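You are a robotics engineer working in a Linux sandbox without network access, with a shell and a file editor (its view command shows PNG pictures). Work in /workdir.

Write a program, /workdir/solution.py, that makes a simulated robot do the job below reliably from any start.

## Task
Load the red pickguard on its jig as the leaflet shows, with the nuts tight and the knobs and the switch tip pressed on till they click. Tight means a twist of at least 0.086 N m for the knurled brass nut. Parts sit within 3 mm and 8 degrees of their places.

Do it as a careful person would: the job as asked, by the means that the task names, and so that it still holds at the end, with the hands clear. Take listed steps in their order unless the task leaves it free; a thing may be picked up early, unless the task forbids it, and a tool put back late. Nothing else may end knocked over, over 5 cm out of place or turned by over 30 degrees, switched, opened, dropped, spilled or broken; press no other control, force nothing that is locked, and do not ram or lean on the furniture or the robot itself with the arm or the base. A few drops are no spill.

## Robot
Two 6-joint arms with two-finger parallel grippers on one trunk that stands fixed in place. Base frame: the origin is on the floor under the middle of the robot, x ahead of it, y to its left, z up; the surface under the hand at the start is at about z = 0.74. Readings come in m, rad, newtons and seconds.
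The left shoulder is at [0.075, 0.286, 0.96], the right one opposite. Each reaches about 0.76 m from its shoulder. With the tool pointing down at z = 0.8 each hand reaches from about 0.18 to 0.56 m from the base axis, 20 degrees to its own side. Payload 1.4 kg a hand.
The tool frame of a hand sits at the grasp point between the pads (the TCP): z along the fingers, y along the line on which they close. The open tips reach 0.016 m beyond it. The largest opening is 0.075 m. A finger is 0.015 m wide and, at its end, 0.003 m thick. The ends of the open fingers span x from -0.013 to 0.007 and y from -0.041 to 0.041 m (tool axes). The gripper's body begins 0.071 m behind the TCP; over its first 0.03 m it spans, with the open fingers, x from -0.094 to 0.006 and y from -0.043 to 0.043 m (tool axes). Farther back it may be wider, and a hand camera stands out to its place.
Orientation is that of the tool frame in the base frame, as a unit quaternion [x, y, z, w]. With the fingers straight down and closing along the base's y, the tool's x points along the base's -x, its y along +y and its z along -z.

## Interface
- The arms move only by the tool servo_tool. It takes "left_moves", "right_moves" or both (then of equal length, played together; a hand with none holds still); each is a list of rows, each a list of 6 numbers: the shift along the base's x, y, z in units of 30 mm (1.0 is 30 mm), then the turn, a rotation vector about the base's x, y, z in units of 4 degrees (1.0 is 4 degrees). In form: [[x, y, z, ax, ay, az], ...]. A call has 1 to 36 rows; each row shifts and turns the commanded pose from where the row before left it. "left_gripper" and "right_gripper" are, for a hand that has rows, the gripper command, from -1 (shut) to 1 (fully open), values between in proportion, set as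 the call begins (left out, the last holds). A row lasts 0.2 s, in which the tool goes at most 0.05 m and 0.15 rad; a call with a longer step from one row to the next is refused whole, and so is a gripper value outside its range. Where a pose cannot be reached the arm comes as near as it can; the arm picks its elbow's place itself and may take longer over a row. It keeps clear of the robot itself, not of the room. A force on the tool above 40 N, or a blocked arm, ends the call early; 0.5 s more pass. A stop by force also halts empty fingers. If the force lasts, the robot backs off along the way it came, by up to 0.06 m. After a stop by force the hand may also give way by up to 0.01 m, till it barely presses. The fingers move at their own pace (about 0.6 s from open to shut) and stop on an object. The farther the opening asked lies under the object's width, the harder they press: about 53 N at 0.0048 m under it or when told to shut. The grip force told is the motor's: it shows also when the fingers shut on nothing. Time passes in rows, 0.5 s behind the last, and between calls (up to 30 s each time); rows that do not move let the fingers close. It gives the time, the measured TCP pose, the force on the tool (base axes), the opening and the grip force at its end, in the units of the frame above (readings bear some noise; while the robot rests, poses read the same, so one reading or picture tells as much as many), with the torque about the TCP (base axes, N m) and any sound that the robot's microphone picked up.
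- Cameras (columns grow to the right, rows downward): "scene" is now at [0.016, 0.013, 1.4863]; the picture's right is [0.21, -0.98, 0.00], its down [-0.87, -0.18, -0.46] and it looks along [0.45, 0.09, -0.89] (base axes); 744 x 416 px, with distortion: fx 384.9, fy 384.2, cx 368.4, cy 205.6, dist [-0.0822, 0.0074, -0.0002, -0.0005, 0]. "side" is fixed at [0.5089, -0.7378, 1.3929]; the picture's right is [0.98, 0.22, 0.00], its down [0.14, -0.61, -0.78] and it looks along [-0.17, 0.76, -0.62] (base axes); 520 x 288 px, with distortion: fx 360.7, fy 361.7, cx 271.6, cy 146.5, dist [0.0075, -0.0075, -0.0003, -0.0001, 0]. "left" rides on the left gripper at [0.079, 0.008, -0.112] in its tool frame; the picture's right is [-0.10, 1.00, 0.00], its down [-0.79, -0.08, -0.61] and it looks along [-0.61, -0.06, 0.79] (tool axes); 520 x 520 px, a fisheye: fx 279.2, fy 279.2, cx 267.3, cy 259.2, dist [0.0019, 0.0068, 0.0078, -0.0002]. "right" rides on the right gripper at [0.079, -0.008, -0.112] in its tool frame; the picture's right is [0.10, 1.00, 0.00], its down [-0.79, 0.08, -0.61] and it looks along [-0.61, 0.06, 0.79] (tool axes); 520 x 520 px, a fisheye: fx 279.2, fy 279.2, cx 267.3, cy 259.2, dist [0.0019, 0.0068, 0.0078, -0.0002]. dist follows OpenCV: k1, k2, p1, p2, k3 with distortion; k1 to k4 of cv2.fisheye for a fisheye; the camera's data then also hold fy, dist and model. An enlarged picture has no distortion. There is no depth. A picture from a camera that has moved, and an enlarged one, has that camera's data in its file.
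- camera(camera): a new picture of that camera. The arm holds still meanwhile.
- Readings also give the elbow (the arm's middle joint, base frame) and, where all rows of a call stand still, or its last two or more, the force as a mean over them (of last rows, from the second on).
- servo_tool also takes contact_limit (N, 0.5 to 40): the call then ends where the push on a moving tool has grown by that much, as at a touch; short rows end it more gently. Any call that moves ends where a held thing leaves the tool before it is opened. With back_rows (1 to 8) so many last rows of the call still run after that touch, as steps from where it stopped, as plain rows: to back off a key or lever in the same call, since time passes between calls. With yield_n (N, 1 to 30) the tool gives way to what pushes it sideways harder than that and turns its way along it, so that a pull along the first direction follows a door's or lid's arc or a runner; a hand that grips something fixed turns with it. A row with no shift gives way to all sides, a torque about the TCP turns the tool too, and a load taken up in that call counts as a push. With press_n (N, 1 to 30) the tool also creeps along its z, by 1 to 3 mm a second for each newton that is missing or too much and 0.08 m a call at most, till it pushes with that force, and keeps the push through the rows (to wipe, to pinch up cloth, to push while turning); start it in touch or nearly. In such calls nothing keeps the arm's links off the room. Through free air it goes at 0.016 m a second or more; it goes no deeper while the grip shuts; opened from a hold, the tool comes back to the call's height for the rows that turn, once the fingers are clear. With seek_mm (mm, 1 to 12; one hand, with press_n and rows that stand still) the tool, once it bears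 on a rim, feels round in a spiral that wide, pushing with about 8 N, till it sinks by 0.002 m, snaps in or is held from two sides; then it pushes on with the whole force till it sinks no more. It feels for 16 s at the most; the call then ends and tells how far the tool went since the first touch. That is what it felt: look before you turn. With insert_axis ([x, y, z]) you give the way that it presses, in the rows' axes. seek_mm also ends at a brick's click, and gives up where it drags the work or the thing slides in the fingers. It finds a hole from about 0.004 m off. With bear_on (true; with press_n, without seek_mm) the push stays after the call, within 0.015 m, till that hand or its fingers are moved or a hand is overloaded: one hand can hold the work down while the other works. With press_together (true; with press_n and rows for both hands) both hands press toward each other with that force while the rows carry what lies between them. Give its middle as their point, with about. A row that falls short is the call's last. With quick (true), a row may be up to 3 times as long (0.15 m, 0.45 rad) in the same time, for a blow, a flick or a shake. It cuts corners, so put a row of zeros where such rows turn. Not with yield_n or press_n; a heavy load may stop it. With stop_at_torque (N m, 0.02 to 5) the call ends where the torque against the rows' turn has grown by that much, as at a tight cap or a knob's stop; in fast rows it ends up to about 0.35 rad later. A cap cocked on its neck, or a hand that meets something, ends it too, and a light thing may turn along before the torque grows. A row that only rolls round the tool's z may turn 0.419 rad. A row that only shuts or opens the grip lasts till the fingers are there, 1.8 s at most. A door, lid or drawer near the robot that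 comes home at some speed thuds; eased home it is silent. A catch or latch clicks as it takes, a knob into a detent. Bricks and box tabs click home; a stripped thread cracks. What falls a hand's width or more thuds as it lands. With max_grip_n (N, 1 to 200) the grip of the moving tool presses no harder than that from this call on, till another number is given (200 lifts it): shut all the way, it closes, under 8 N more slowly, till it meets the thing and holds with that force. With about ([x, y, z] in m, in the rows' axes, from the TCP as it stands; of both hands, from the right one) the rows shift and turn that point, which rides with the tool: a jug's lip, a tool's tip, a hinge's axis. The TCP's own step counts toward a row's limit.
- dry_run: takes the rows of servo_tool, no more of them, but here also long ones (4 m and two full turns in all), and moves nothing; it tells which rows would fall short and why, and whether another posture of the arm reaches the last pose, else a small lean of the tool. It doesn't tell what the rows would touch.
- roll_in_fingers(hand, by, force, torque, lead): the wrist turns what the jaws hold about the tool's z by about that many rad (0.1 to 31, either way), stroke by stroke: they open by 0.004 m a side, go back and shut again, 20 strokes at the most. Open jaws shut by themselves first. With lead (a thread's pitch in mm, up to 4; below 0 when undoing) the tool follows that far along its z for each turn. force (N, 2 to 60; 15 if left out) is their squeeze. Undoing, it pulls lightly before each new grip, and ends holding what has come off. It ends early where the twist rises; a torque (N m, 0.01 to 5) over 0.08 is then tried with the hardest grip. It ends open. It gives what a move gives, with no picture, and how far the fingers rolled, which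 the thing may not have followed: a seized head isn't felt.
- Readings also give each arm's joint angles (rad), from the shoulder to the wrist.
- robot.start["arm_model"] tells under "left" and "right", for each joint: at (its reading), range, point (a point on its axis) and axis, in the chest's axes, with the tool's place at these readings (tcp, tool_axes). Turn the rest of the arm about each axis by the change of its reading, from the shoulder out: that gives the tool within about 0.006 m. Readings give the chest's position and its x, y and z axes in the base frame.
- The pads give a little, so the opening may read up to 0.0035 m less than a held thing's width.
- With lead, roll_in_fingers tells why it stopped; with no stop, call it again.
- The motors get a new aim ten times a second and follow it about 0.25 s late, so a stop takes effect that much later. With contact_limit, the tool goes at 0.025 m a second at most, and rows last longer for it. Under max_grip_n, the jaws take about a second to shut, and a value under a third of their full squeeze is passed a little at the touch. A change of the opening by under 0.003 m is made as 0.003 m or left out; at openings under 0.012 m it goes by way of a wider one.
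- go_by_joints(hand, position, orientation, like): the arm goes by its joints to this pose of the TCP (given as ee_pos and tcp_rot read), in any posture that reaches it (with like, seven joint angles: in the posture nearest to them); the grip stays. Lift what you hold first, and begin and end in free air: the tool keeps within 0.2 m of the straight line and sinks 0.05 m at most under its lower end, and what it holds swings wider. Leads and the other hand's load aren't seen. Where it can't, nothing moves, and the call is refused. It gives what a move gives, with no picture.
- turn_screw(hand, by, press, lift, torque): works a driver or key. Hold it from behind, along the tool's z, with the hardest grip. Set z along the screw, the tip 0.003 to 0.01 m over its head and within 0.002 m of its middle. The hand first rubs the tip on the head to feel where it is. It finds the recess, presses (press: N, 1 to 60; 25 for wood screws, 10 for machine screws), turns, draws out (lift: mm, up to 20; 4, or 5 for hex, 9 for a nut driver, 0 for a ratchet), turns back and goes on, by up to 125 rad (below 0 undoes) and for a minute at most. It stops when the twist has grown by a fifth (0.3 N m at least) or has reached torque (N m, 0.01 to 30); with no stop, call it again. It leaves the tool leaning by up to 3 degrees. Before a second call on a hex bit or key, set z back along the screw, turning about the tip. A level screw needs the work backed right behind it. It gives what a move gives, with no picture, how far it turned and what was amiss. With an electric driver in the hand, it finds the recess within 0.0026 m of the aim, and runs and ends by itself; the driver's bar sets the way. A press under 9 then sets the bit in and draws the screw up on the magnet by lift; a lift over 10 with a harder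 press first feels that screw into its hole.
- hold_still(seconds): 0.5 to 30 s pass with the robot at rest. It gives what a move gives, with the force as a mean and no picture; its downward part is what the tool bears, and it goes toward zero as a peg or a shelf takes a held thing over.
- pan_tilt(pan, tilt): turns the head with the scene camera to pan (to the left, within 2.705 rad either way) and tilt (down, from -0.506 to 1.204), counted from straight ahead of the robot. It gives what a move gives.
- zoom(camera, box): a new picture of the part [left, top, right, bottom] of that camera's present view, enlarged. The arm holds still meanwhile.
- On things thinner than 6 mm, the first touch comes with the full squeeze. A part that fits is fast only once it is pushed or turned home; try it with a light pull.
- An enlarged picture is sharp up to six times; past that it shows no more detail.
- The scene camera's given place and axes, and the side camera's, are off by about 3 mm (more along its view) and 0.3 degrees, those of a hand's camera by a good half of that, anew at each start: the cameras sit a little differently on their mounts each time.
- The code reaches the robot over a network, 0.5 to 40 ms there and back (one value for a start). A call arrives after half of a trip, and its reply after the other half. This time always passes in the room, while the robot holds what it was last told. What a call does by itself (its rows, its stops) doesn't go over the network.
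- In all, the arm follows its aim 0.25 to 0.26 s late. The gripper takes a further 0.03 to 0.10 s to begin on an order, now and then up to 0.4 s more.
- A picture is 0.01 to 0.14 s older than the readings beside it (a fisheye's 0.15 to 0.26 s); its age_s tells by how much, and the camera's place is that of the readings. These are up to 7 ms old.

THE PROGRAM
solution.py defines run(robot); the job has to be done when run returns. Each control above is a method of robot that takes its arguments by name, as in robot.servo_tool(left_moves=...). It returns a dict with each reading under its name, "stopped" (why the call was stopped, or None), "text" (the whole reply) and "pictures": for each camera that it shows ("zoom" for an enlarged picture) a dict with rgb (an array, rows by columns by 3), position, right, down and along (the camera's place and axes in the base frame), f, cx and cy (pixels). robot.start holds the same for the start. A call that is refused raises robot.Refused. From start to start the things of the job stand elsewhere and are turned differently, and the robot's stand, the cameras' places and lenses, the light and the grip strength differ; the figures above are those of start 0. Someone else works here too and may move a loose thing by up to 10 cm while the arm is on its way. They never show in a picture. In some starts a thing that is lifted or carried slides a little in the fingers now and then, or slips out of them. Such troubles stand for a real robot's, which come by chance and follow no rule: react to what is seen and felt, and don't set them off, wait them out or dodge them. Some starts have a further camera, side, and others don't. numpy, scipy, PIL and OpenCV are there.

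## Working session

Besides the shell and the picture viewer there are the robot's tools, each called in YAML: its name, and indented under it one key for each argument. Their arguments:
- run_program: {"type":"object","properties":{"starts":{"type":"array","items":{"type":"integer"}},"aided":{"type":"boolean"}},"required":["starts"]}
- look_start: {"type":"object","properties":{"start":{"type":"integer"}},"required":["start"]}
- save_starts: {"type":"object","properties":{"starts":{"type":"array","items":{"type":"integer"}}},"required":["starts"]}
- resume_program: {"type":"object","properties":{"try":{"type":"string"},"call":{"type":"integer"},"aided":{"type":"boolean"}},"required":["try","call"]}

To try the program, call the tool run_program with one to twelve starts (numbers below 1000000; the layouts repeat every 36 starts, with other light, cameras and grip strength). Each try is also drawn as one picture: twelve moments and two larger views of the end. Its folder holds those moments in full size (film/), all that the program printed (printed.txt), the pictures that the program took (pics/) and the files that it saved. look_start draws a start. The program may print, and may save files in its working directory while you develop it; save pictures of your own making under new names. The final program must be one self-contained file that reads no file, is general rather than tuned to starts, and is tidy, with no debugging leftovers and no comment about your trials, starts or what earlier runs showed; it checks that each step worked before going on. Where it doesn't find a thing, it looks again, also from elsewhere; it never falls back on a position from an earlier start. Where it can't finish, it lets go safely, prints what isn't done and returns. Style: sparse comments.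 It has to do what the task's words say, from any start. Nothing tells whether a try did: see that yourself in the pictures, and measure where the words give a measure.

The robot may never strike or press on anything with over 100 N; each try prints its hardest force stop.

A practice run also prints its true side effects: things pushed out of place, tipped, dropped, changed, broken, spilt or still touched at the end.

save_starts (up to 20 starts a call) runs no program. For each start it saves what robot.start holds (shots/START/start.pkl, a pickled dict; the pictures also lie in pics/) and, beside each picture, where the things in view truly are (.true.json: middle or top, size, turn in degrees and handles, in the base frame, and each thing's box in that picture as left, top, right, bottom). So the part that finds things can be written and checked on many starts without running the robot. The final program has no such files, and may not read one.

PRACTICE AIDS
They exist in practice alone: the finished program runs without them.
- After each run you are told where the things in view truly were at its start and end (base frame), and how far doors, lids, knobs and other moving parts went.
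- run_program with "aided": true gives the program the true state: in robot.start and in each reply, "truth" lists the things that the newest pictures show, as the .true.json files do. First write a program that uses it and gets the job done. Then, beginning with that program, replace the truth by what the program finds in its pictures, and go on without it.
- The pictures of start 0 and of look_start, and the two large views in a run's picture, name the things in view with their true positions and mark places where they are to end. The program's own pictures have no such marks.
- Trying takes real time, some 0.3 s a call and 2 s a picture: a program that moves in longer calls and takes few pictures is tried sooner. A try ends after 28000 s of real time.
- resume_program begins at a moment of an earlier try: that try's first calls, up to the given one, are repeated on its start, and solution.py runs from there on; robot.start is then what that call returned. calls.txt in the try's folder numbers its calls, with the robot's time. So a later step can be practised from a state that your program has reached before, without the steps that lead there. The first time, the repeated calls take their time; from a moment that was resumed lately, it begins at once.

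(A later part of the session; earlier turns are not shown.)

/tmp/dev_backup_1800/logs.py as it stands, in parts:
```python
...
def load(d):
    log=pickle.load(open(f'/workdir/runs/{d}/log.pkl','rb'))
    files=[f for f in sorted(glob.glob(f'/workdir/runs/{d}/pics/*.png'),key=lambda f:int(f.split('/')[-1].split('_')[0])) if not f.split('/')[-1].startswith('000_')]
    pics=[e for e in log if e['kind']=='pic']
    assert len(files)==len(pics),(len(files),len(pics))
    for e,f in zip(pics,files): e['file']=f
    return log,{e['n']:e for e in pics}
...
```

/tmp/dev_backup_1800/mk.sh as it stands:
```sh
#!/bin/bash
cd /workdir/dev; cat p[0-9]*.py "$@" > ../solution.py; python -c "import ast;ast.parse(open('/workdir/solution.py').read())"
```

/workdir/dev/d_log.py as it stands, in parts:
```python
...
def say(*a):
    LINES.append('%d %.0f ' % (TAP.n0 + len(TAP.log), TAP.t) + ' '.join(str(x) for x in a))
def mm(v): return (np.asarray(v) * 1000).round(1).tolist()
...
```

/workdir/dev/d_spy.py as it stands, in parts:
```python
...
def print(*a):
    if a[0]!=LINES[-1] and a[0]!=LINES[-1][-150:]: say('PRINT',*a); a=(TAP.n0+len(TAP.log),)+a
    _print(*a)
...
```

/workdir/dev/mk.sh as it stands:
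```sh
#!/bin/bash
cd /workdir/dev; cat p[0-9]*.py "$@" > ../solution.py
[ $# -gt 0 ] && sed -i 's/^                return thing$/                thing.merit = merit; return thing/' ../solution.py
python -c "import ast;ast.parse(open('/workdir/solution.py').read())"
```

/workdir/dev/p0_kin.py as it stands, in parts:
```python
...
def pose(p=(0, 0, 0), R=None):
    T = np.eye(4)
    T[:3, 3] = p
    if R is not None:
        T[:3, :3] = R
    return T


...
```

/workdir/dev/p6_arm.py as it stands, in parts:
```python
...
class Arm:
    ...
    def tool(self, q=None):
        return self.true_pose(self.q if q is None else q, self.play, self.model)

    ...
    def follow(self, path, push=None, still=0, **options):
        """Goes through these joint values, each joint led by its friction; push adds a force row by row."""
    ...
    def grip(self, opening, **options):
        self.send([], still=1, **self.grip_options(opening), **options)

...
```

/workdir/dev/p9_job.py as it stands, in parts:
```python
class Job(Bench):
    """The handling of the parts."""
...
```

```bash
cd /workdir/dev; cat p6_arm.py
```

```text
FULL_OPENING = 0.075
STIFFNESS = np.array([80.0, 80.0, 80.0, 10.0, 10.0, 10.0])
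SLACK = np.array([2.3, 0.7, 0.3, 0.3, 1.0, 0.5]) * 1e-3
MOST_LEAD = np.array([4, 10, 6, 30, 30, 15]) * 1e-3
CAMERA_PLACE = np.array([0.079, 0.0, -0.112])
# Calibration: joint offsets, the root's displacement, the camera's displacement, sag for each N m.
MODEL_MEAN = np.r_[np.zeros(18), 0, 0.7, 0.7, 5, 20, 0] * 1e-3
MODEL_SIGMA = np.r_[30, 30, 30, 60, 60, 60, 10, 10, 10, 12, 12, 12, 2, 2, 2, 3.5, 3.5, 3.5, 0.1, 0.5, 0.7, 4, 15, 0.1] * 1e-3


class Failed(Exception):
    pass


def eased(q0, q1, side, step=0.035, turn=0.11):
    """Joint values along a straight way in joint space, slow at both ends."""
    probes = [fk(side, q0 + (q1 - q0) * s) for s in np.linspace(0, 1, 7)]
    gaps = np.array([difference(a, b) for a, b in zip(probes, probes[1:])])
    n = 6 * max(np.linalg.norm(gaps[:, :3], axis=1).max() / step, np.linalg.norm(gaps[:, 3:], axis=1).max() / turn)
    speeds = np.ones(int(np.ceil(n)) + 2)
    speeds[[0, -1]], speeds[-2] = 0.3, 0.7
    return [q0 + (q1 - q0) * s for s in np.cumsum(speeds) / speeds.sum()]


class Arm:
    """One arm: its readings, where they put the hand in the workplace, and moves that allow for friction."""

    def __init__(self, robot, side):
        self.robot, self.side = robot, side
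        self.model, self.drift = MODEL_MEAN.copy(), np.eye(4)
        self.play, self.bias, self.drag = np.zeros(6), np.zeros(6), np.zeros(6)
        self.q, self.heard, self.stop, self.wood = None, "", None, None
        self.read(robot.start)
        self.aim, self.rest, self.lost = fk(side, self.q), self.q, True
        self.opening, self.calm, self.lead, self.wary = FULL_OPENING, True, np.zeros(6), 0.0
        self.first_view = View(robot.start["pictures"][side])
        self.mount, self.tips_seen = inv(self.aim) @ self.first_view.T, None

    def read(self, reply):
        j = np.array(reply[self.side + "_joint angles"])[[0, 1, 3, 4, 5, 6]] - [0, 0, 0, 0, PI / 2, 0]
        q = j * ([-1, 1, 1, 1, 1, 1] if self.side == "left" else [1, 1, 1, 1, -1, -1])
        T, J = fk(self.side, q), jacobian(self.side, q)
        turn = Rotation.from_quat(reply[self.side + "_tcp_rot"]).as_matrix() @ T[:3, :3].T
        miss = np.r_[reply[self.side + "_ee_pos"] - T[:3, 3], rotvec(turn)]
        spread = np.diag([0.01, 0.01, 0.01, 1.5, 1.5, 1.5])
        self.note(q + J.T @ np.linalg.solve(J @ J.T + spread, miss))
        self.width, self.twist = reply[self.side + "_width"], reply[self.side + "_moment"][2]
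        self.heard += reply.get("heard") or ""
        return reply

    def note(self, q):
        if self.q is not None:
            self.play = np.clip(self.play + q - self.q, -SLACK, SLACK)
        self.q = q

    def true_pose(self, q, play, model):
        bent = q - play + model[:6] + model[18:] * gravity_torque(self.side, q)
        return self.root(model) @ fk(self.side, bent)

    def root(self, model):
        return self.drift @ pose(ARM_ROOT[self.side]) @ nudge(model[6:12]) @ pose(-ARM_ROOT[self.side])

    def tool(self, q=None):
        return self.true_pose(self.q if q is None else q, self.play, self.model)

    def rough_joints(self, T):
        return ik(self.side, inv(self.root(self.model)) @ T) - self.model[:6] - self.model[18:] * [0, 9, 5, 0.5, 0, 0]

    def joints(self, T):
        q = ik(self.side, inv(self.root(self.model)) @ T) - self.model[:6]
        if not np.isfinite(q).all():
            raise Failed("a pose is out of reach")
        q = q - self.model[18:] * gravity_torque(self.side, q)
        return q + np.clip(self.play + q - self.q, -SLACK, SLACK)

    def friction(self, q):
        load = np.abs(gravity_torque(self.side, q))
        return np.array([3.0, 1.3 * load[1], 8.0, 3.5 + 5 * load[3], 5.0, 5.0]) * 1e-3 + self.drag

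    def resync(self):
        """Makes the commanded pose known again, and takes off any push."""
        aim = fk(self.side, self.q + self.bias)
        try:
            self.read(self.robot.go_by_joints(hand=self.side, position=aim[:3, 3].tolist(),
                                              orientation=Rotation.from_matrix(aim[:3, :3]).as_quat().tolist()))
        except self.robot.Refused:
            aim = aim if self.lost else self.aim
        self.aim, self.rest, self.lead, self.lost = aim, self.q, np.zeros(6), False

    def rows(self, aims):
        rows = []
        for q in aims:
            T = fk(self.side, np.clip(q, JOINT_LOW + 0.002, JOINT_HIGH - 0.002))
            row = np.r_[(T[:3, 3] - self.aim[:3, 3]) / 0.03, rotvec(T[:3, :3] @ self.aim[:3, :3].T) / np.radians(4)]
            parts = int(max(norm(row[:3]) / 1.6, norm(row[3:]) / 2.1)) + 1
            rows += [(row.round(9) / parts).tolist()] * parts
            self.aim = T
        return rows

    def send(self, aims, still=0, **options):
        """Plays joint aims; tells whether all of them ran."""
        if self.lost:
            self.resync()
        rows, self.calm = self.rows(aims) + [[0.0] * 6] * still, still > 1 or not aims
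        for i in range(0, len(rows), 36):
            reply = self.read(self.robot.servo_tool(**{self.side + "_moves": rows[i:i + 36]}, **options))
            self.stop = reply["stopped"]
            if self.stop or any("out of reach" in key for key in reply):
                self.lost, self.wary = True, self.wary + 0.006 * ("robot's body" in reply["text"])
                return False
        return True

    def follow(self, path, push=None, still=0, **options):
        """Goes through these joint values, each joint led by its friction; push adds a force row by row."""
        if self.lost:
            self.resync()
        aims, before, start = [], self.q, self.q
        for i, q in enumerate(path):
            way = np.clip((q - before) / 0.0006, -1, 1) * (np.abs(path[-1] - start) + 4 * np.abs(q - before) > 0.002)
            aims.append(q + way * self.friction(q) + self.bias + (0 if push is None else push[i]))
            before = q
        for q in path[:-1]:
            self.note(q)
        done = self.send(aims, still, **options)
        self.rest, self.lead = self.q, np.zeros(6)
        if done and push is None and still > 1:
            self.learn(aims[-1], way, 0.08)
        return done

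    def learn(self, aim, way, rate):
        miss = np.clip(aim - self.q - way * self.friction(self.q) - self.bias, -0.008, 0.008) * (np.abs(way) == 1)
        self.bias = np.clip(self.bias + rate * miss, -0.02, 0.02)
        self.drag = np.clip(self.drag + rate * miss * way, -0.002, 0.008)

    def step(self, change, gain=0.45):
        """One small move of some joints, led further the longer they fall short; the others rest amid their friction."""
        way, before = np.sign(change), self.q
        self.send([np.where(way, self.q, self.rest) + change + way * 0.9 * self.friction(self.q) + self.bias + self.lead])
        self.rest = np.where(way, self.q, self.rest)
        short = np.abs(way) * np.clip(change - (self.q - before), -0.006, 0.006)
        self.lead = np.clip(self.lead + gain * short, -MOST_LEAD, MOST_LEAD)

    def line(self, T, step=0.012):
        A = self.tool()
        shift, turn = T[:3, 3] - A[:3, 3], rotvec(T[:3, :3] @ A[:3, :3].T)
        speeds = np.ones(int(max(norm(shift) / step, norm(turn) / 0.08)) + 2)
        speeds[-1] = 0.4
        return [self.joints(pose(A[:3, 3] + s * shift, rot(s * turn) @ A[:3, :3])) for s in np.cumsum(speeds) / speeds.sum()]

    def move(self, T, step=0.012, **options):
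        if not self.follow(self.line(T, step), **options) or norm((self.tool() - T)[:3, 3]) > 0.012:
            raise Failed("the %s arm was stopped" % self.side)

    def settle(self, goal, hold=np.eye(4), within=0.001, reach=0.02, rise=0.0, tries=6):
        """Small steps of shoulder and wrist till a frame held by the hand is at goal; gives what is left.

        reach weighs the heading. With rise, it stops that high, where the shoulder alone would carry it on to goal."""
        for attempt in range(tries + 1):
            P, J = self.tool() @ hold, jacobian(self.side, self.q, hold[:3, 3])
            miss = np.r_[goal[:3, 3] - P[:3, 3], rotvec(goal[:3, :3] @ P[:3, :3].T)[2] * (reach > 0)]
            slope = J[:2, 1] / J[2, 1] * (rise > 0)
            miss[:3] -= np.r_[slope * miss[2], -rise]
            error = max(norm(miss[:2]), abs(miss[3]) * reach)
            level = abs(miss[2]) < max(0.4 * rise, within)
            if (level and error < within) or attempt == tries:
                return error
            J = np.vstack([J[:2] - np.outer(slope, J[2]), J[2], J[5]])
            joints, aims = ([3, 4, 5], [0, 1, 3]) if level else ([1, 3, 4, 5], [0, 1, 2, 3])
            change = np.zeros(6)
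            change[joints] = np.linalg.solve(J[np.ix_(aims, joints)], miss[aims])
            self.step(change * (np.abs(change) * [0, 0.5, 0, 0.25, 0.18, reach] > 0.5 * within))

    def feel(self, goal, hold, reach, sink, tries=12):
        """Lowers a held frame lightly onto goal's level and slides it toward goal; tells whether it sank in."""
        for _ in range(tries):
            P, J = self.tool() @ hold, jacobian(self.side, self.q, hold[:3, 3])
            miss = np.r_[goal[:3, 3] - P[:3, 3], rotvec(goal[:3, :3] @ P[:3, :3].T)[2] * (reach > 0)]
            if miss[2] > sink:
                return True
            miss[:2] -= J[:2, 1] / J[2, 1] * min(miss[2], 0)
            change = np.zeros(6)
            change[3:] = np.linalg.solve(J[[0, 1, 5], 3:], miss[[0, 1, 3]])
            change *= np.abs(change) * [0, 0, 0, 0.25, 0.18, reach] > 0.00015
            change[1] = max(miss[2] - sink - 0.001, -0.003) / J[2, 1]
            self.step(change, 0.9)
        return goal[2, 3] - (self.tool() @ hold)[2, 3] > sink

    def touch(self, goal, hold):
        """Lowers a held frame in short steps till it comes to rest near goal; tells whether it does."""
        heights = [(self.tool() @ hold)[2, 3]]
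        while heights[-1] > goal[2, 3] - 0.006 and len(heights) < 12:
            self.feel(shifted(goal, [0, 0, heights[-1] - goal[2, 3]]), hold, 0.0, 0.001, 1)
            heights.append((self.tool() @ hold)[2, 3])
            if len(heights) > 3 and heights[-4] - heights[-1] < 0.001:
                return True
        return False

    def bear(self, path, forces, point, still=0):
        """Follows a path while a point of the tool pushes down with these forces."""
        forces = np.broadcast_to(forces, len(path))
        return self.follow(path, [jacobian(self.side, q, point)[2] * -f / STIFFNESS for q, f in zip(path, forces)], still)

    def swing(self, T, axis, angle, force=0.0, step=0.14):
        """Turns the tool from pose T about a vertical axis while it bears down; tells whether it got there."""
        speeds = np.ones(int(abs(angle) / step) + 1 + (abs(angle) > 0.5))
        speeds[[0, -1]] = 0.6
        path = [self.joints(turned(T, a, axis)) for a in angle * np.cumsum(speeds) / speeds.sum()]
        return self.bear(path, force, apply(inv(T), axis))

    def steady_twist(self):
        twists = [self.twist]
        for _ in range(3):
            self.send([], still=1)
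            twists.append(self.twist)
        return np.mean(twists)

    def grip_options(self, opening):
        self.opening = float(np.clip(opening, 0, FULL_OPENING))
        return {self.side + "_gripper": 2 * self.opening / FULL_OPENING - 1}

    def grip(self, opening, **options):
        self.send([], still=1, **self.grip_options(opening), **options)

    def relax(self):
        self.follow([self.q])

    def shut(self):
        """Closes gently first, so that a part that is met askew isn't flung away."""
        self.relax()
        self.grip(0, max_grip_n=7)
        self.grip(0, max_grip_n=200)

    def picture(self, point, radius):
        """An enlarged picture of a ball round a point, with the camera's true pose."""
        if not self.calm:
            self.send([], still=1)
        lens, local = self.first_view, apply(inv(self.tool() @ self.mount_error(self.model) @ self.mount), point)
        half = float(np.clip(lens.f[0] * np.arctan2(radius, norm(local)), 42, 200))
        u, v = np.clip(lens.pixels(local), half, lens.w - half)
        reply = self.robot.zoom(camera=self.side, box=[u - half, v - half, u + half, v + half])
        if self.side + "_ee_pos" in reply:
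            self.read(reply)
        view = View(reply["pictures"]["zoom"])
        view.arm, view.width, view.q, view.play = self, self.width, self.q, self.play
        self.place_view(view)
        return view

    def mount_error(self, model):
        return pose(CAMERA_PLACE) @ nudge(model[12:18]) @ pose(-CAMERA_PLACE)

    def place_view(self, view):
        view.tool = self.true_pose(view.q, view.play, self.model)
        view.T = view.tool @ self.mount_error(self.model) @ self.mount

    def find_fingers(self, views):
        """Measures where the open fingertips lie before the camera."""
        views, frame = [copy(view) for view in views], pose(FINGERTIP)
        for view in views:
            view.T = self.mount
        edges = carried(FINGER_EDGES, inv(frame))
        fit = fit_pose(views, lambda *_: edges, frame, frame, [0.004] * 3 + [0.003] * 3, (20, 14, 10, 6, 4, 2.5))
        self.tips_seen = fit.pose[:3, 3] if fit.support > 0.4 else None

    def calibrate(self, sightings):
        """Fits the model to pictures: each gives a known pose as seen from the camera, and how sure that is."""
        def misses(model):
            out = [(model - MODEL_MEAN) / MODEL_SIGMA]
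            for view, seen, anchor, weight in sightings:
                camera = self.true_pose(view.q, view.play, model) @ self.mount_error(model) @ self.mount
                out.append(weight @ difference(camera @ seen, anchor))
            if self.tips_seen is not None:
                out.append((apply(self.mount_error(model), self.tips_seen) - FINGERTIP) / 0.00025)
            return np.concatenate(out)

        self.model = least_squares(misses, self.model, x_scale=MODEL_SIGMA, loss="soft_l1", f_scale=2.0, max_nfev=8).x
        return float(np.sqrt(np.mean(misses(self.model) ** 2)))
```

```bash
cd /workdir/dev; cat > e_drop.py <<'E'
_travel=Job.travel
DROP={}
def travel(s,arm,T,opening=None):
    if not DROP and hasattr(s,'low'):
        rng=np.random.default_rng(int(abs(s.jig.pose[0,3])*1e8)); groups=[[0,1,2],[3,4,5],[6,7,8],[9],[10],[11,12,13],[14,15,16],[17]]
        DROP.update(rng=rng,plan=[int(rng.choice(groups[g])) for g in rng.choice(8,4,replace=False,p=np.array([1,1,1.4,1,0.5,1,1,1])/7.9)]); say('DROPPLAN',DROP['plan'])
    k=len(s.mounted)-1
    if s.load and k in DROP['plan'] and not s.failures:
        DROP['plan'].remove(k)
        def cut(path,**o):
            del arm.follow
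            n=max(1,int(len(path)*DROP['rng'].uniform(0.15,1.0)))
            arm.follow(path[:n]); at=arm.tool()@s.hold; arm.grip(min(arm.width+0.012,0.075)); arm.grip(0)
            arm.follow(path[n:n+2] or path[-1:])
            arm.stop='left the tool'; print('DROP',s.load.name,mm(at[:3,3]),n,len(path)); return False
        arm.follow=cut
    return _travel(s,arm,T,opening)
Job.travel=travel
E
./mk.sh d_log.py d_spy.py d_main.py; (timeout 500 python -u smoke.py 3 2>&1 | tail -5 | cut -c1-250) & (timeout 500 python -u smoke.py 11 2>&1 | tail -5| cut -c1-250); wait; tail -15 smoke.py
```

```text
== 3
coiR22> coiL-22 coiR32 coiR42 covR-0> covL-30 covR-0> covL12 covR50 potR12 potR-0 potR32 swiL-0> swiR12 picL22 nutL12 nutR-0 nutR-0 knoR-0 knoR-0 knoR-0 (i)lyiR32 (i)swiR-12 
sim 1550 cpu 48 calls 799

== 11
coiR-0> coiL-0 coiL32 coiR42>!! (i)coiL-0 covL12 covL42 covR32 potR42 potR42 potR59>!! (i)potL-0 swiL-0 picL22 nutL-12 nutR-0 nutR-0 knoR-22 knoR-0 knoR-0 (i)lyiR42 (i)swiR-22 
sim 1498 cpu 68 calls 780
m.plan_slide=ps
_l=m.longest_stroke
def ls(*a): return _l(*a)
m.longest_stroke=ls
for st in map(int,sys.argv[1:] if __name__=="__main__" else []):
    m.TAP=m.Tap(R(st)); m.TAP._r.screw=False; job=m.Job(m.TAP); t0=time.time(); m.LINES.append('')
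    def prepare(s):
        for arm in s.arms: arm.follow(m.eased(arm.q,m.PARKED[arm.side],arm.side))
        layout(s,st)
    m.Job.prepare=prepare; print('\n==',st)
    try: job.work()
    except KeyboardInterrupt: pass
    except m.Failed as e: print('FAILED',e); job.withdraw()
    print('\nsim %.0f cpu %.0f calls %d'%(m.TAP.t,time.time()-t0,len(m.TAP.log)))
open('/workdir/pics/trace.txt','w').write('\n'.join(m.LINES))
```

```bash
cd /workdir/dev; ls -la e_drop.py; ./mk.sh d_log.py d_spy.py d_main.py e_drop.py; tail -20 ../solution.py | cut -c1-160; ls ../runs | tail -5; cat d_log.py | cut -c1-200 | head -70
```

```text
-rw-r--r-- 1 agent agent 969 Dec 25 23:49 e_drop.py
_run=run
def run(robot): harness(robot,_run)
_travel=Job.travel
DROP={}
def travel(s,arm,T,opening=None):
    if not DROP and hasattr(s,'low'):
        rng=np.random.default_rng(int(abs(s.jig.pose[0,3])*1e8)); groups=[[0,1,2],[3,4,5],[6,7,8],[9],[10],[11,12,13],[14,15,16],[17]]
        DROP.update(rng=rng,plan=[int(rng.choice(groups[g])) for g in rng.choice(8,4,replace=False,p=np.array([1,1,1.4,1,0.5,1,1,1])/7.9)]); say('DROPPLAN',DROP
    k=len(s.mounted)-1
    if s.load and k in DROP['plan'] and not s.failures:
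        DROP['plan'].remove(k)
        def cut(path,**o):
            del arm.follow
            n=max(1,int(len(path)*DROP['rng'].uniform(0.15,1.0)))
            arm.follow(path[:n]); at=arm.tool()@s.hold; arm.grip(min(arm.width+0.012,0.075)); arm.grip(0)
            arm.follow(path[n:n+2] or path[-1:])
            arm.stop='left the tool'; print('DROP',s.load.name,mm(at[:3,3]),n,len(path)); return False
        arm.follow=cut
    return _travel(s,arm,T,opening)
Job.travel=travel
039_start89
040_start110
040_start73
040_start80
040_start88


# ---- development harness ----
import pickle, time, traceback, functools, os
np.set_printoptions(precision=1, suppress=True, linewidth=220)
class Tap:
    def __init__(s, robot):
        s._r = robot; s.start = robot.start; s.Refused = robot.Refused; s.log = []; s.t = 0; s.truth = robot.start.get('truth'); s.n0 = 0
    def __getattr__(s, name):
        def call(**kw):
            r = getattr(s._r, name)(**kw); s.t = r.get('time', s.t); s.truth = r.get('truth') or s.truth
            d = {k: v for k, v in r.items() if k not in ('pictures', 'truth')}
            d['pictures'] = {c: {k: v for k, v in p.items() if k != 'rgb'} for c, p in r.get('pictures', {}).items()}
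            s.log.append((name, kw, d))
            odd = [l for l in r.get('text', '').split('\n') if not l.startswith(('left_', 'right_', 'time', 'chest', 'head', 'left joints', 'right joints', 'stops so far'))]
            if odd and name not in ('zoom', 'camera', 'dry_run'): say('!', name, ' | '.join(odd)[:330])
            return r
        return call
TAP = None; LINES = []; MARKS = []; SAVED = {}
def say(*a):
    LINES.append('%d %.0f ' % (TAP.n0 + len(TAP.log), TAP.t) + ' '.join(str(x) for x in a))
def mm(v): return (np.asarray(v) * 1000).round(1).tolist()
def dd(A, B): d = np.r_[B[:3, 3] - A[:3, 3], rotvec(B[:3, :3] @ A[:3, :3].T)]; return '%s %s' % (mm(d[:3]), np.degrees(d[3:]).round(1).tolist())
_fit_pose = fit_pose
def fit_pose(views, edges, start, prior, *a, **k):
    f = _fit_pose(views, edges, start, prior, *a, **k)
    import sys; who = sys._getframe(1).f_code.co_name
    if who == 'fit_thing': who = sys._getframe(2).f_code.co_name
    if who in ('<listcomp>', '<genexpr>'): who = sys._getframe(3).f_code.co_name
    if who not in QUIET:
        say('   fit', who, 'sup %.2f n %d' % (f.support, f.count), dd(prior, f.pose))
        for v in views:
            if getattr(v, 'call', None): MARKS.append((v.call, who, v.project(apply(f.pose, edges(v, f.pose)[:, :3])).astype(np.float32)))
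    return f
QUIET = {'rate', 'find_any_way', 'support', 'find_guard', 'resume'}
_init = View.__init__
def _vinit(s, data):
    _init(s, data); s.call = len(TAP.log) if TAP and list(data.get('along')) != [0, 0, -1] else None
View.__init__ = _vinit
def spy(cls, name, text):
    f = getattr(cls, name)
    @functools.wraps(f)
    def g(s, *a, **k):
        n = len(TAP.log); r = f(s, *a, **k); say('  ', name, '(%d)' % (len(TAP.log) - n), text(s, r, *a, **k)); return r
    setattr(cls, name, g)
def snapshot(job):
    st = dict(job.__dict__); st.pop('robot'); st.pop('ground', None); st['wide'] = copy(job.wide); st['wide'].rgb = None; [st['wide'].__dict__.pop(k, 0) for k in ('tones', 'maps')]
    class P(pickle.Pickler):
        def persistent_id(s, o):
            if isinstance(o, Tap): return ('tap',)
            if isinstance(o, View): return ('view', dict(o.__dict__))
            if isinstance(o, Kind): return ('kind', o.name)
            if isinstance(o, Shape): return ('shape', [k.name for k in KINDS if k.shape is o][0])
            if isinstance(o, Arm) and not s.inner: return ('arm', o.side, {k: v for k, v in o.__dict__.items() if k not in ('robot', 'reply', 'first_view')})
            if isinstance(o, Thing): return ('thing', id(o), o.kind.name, {k: v for k, v in o.__dict__.items() if k not in ('kind', 'shape')}, o.kind.rest if o.is_propped() else None)
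    import io; b = io.BytesIO(); p = P(b); p.inner = False; st['ground'] = cv2.imencode('.png', np.clip((job.ground - 0.7) * 1e4, 0, 60000).astype(np.uint16))[1]; p.dump(st); SAVED[TAP.n0 + len(TAP.lo
def restore(job, blob):
    import io; seen = {}
    class U(pickle.Unpickler):
        def persistent_load(s, p):
            K = {k.name: k for k in KINDS}
            if p[0] == 'tap': return TAP
            if p[0] == 'view': v = View.__new__(View); v.__dict__.update(p[1]); return v
            if p[0] == 'kind': return K[p[1]]
            if p[0] == 'shape': return K[p[1]].shape
            if p[0] == 'arm':
                if p[1] not in seen: a = seen[p[1]] = Arm(TAP, p[1]); a.__dict__.update(p[2])
                return seen[p[1]]
            if p[1] not in seen: t = seen[p[1]] = Thing(K[p[2]], None) if len(p) < 5 or p[4] is None else propped(K[p[2]], p[4]); t.__dict__.update(p[3])
            return seen[p[1]]
```

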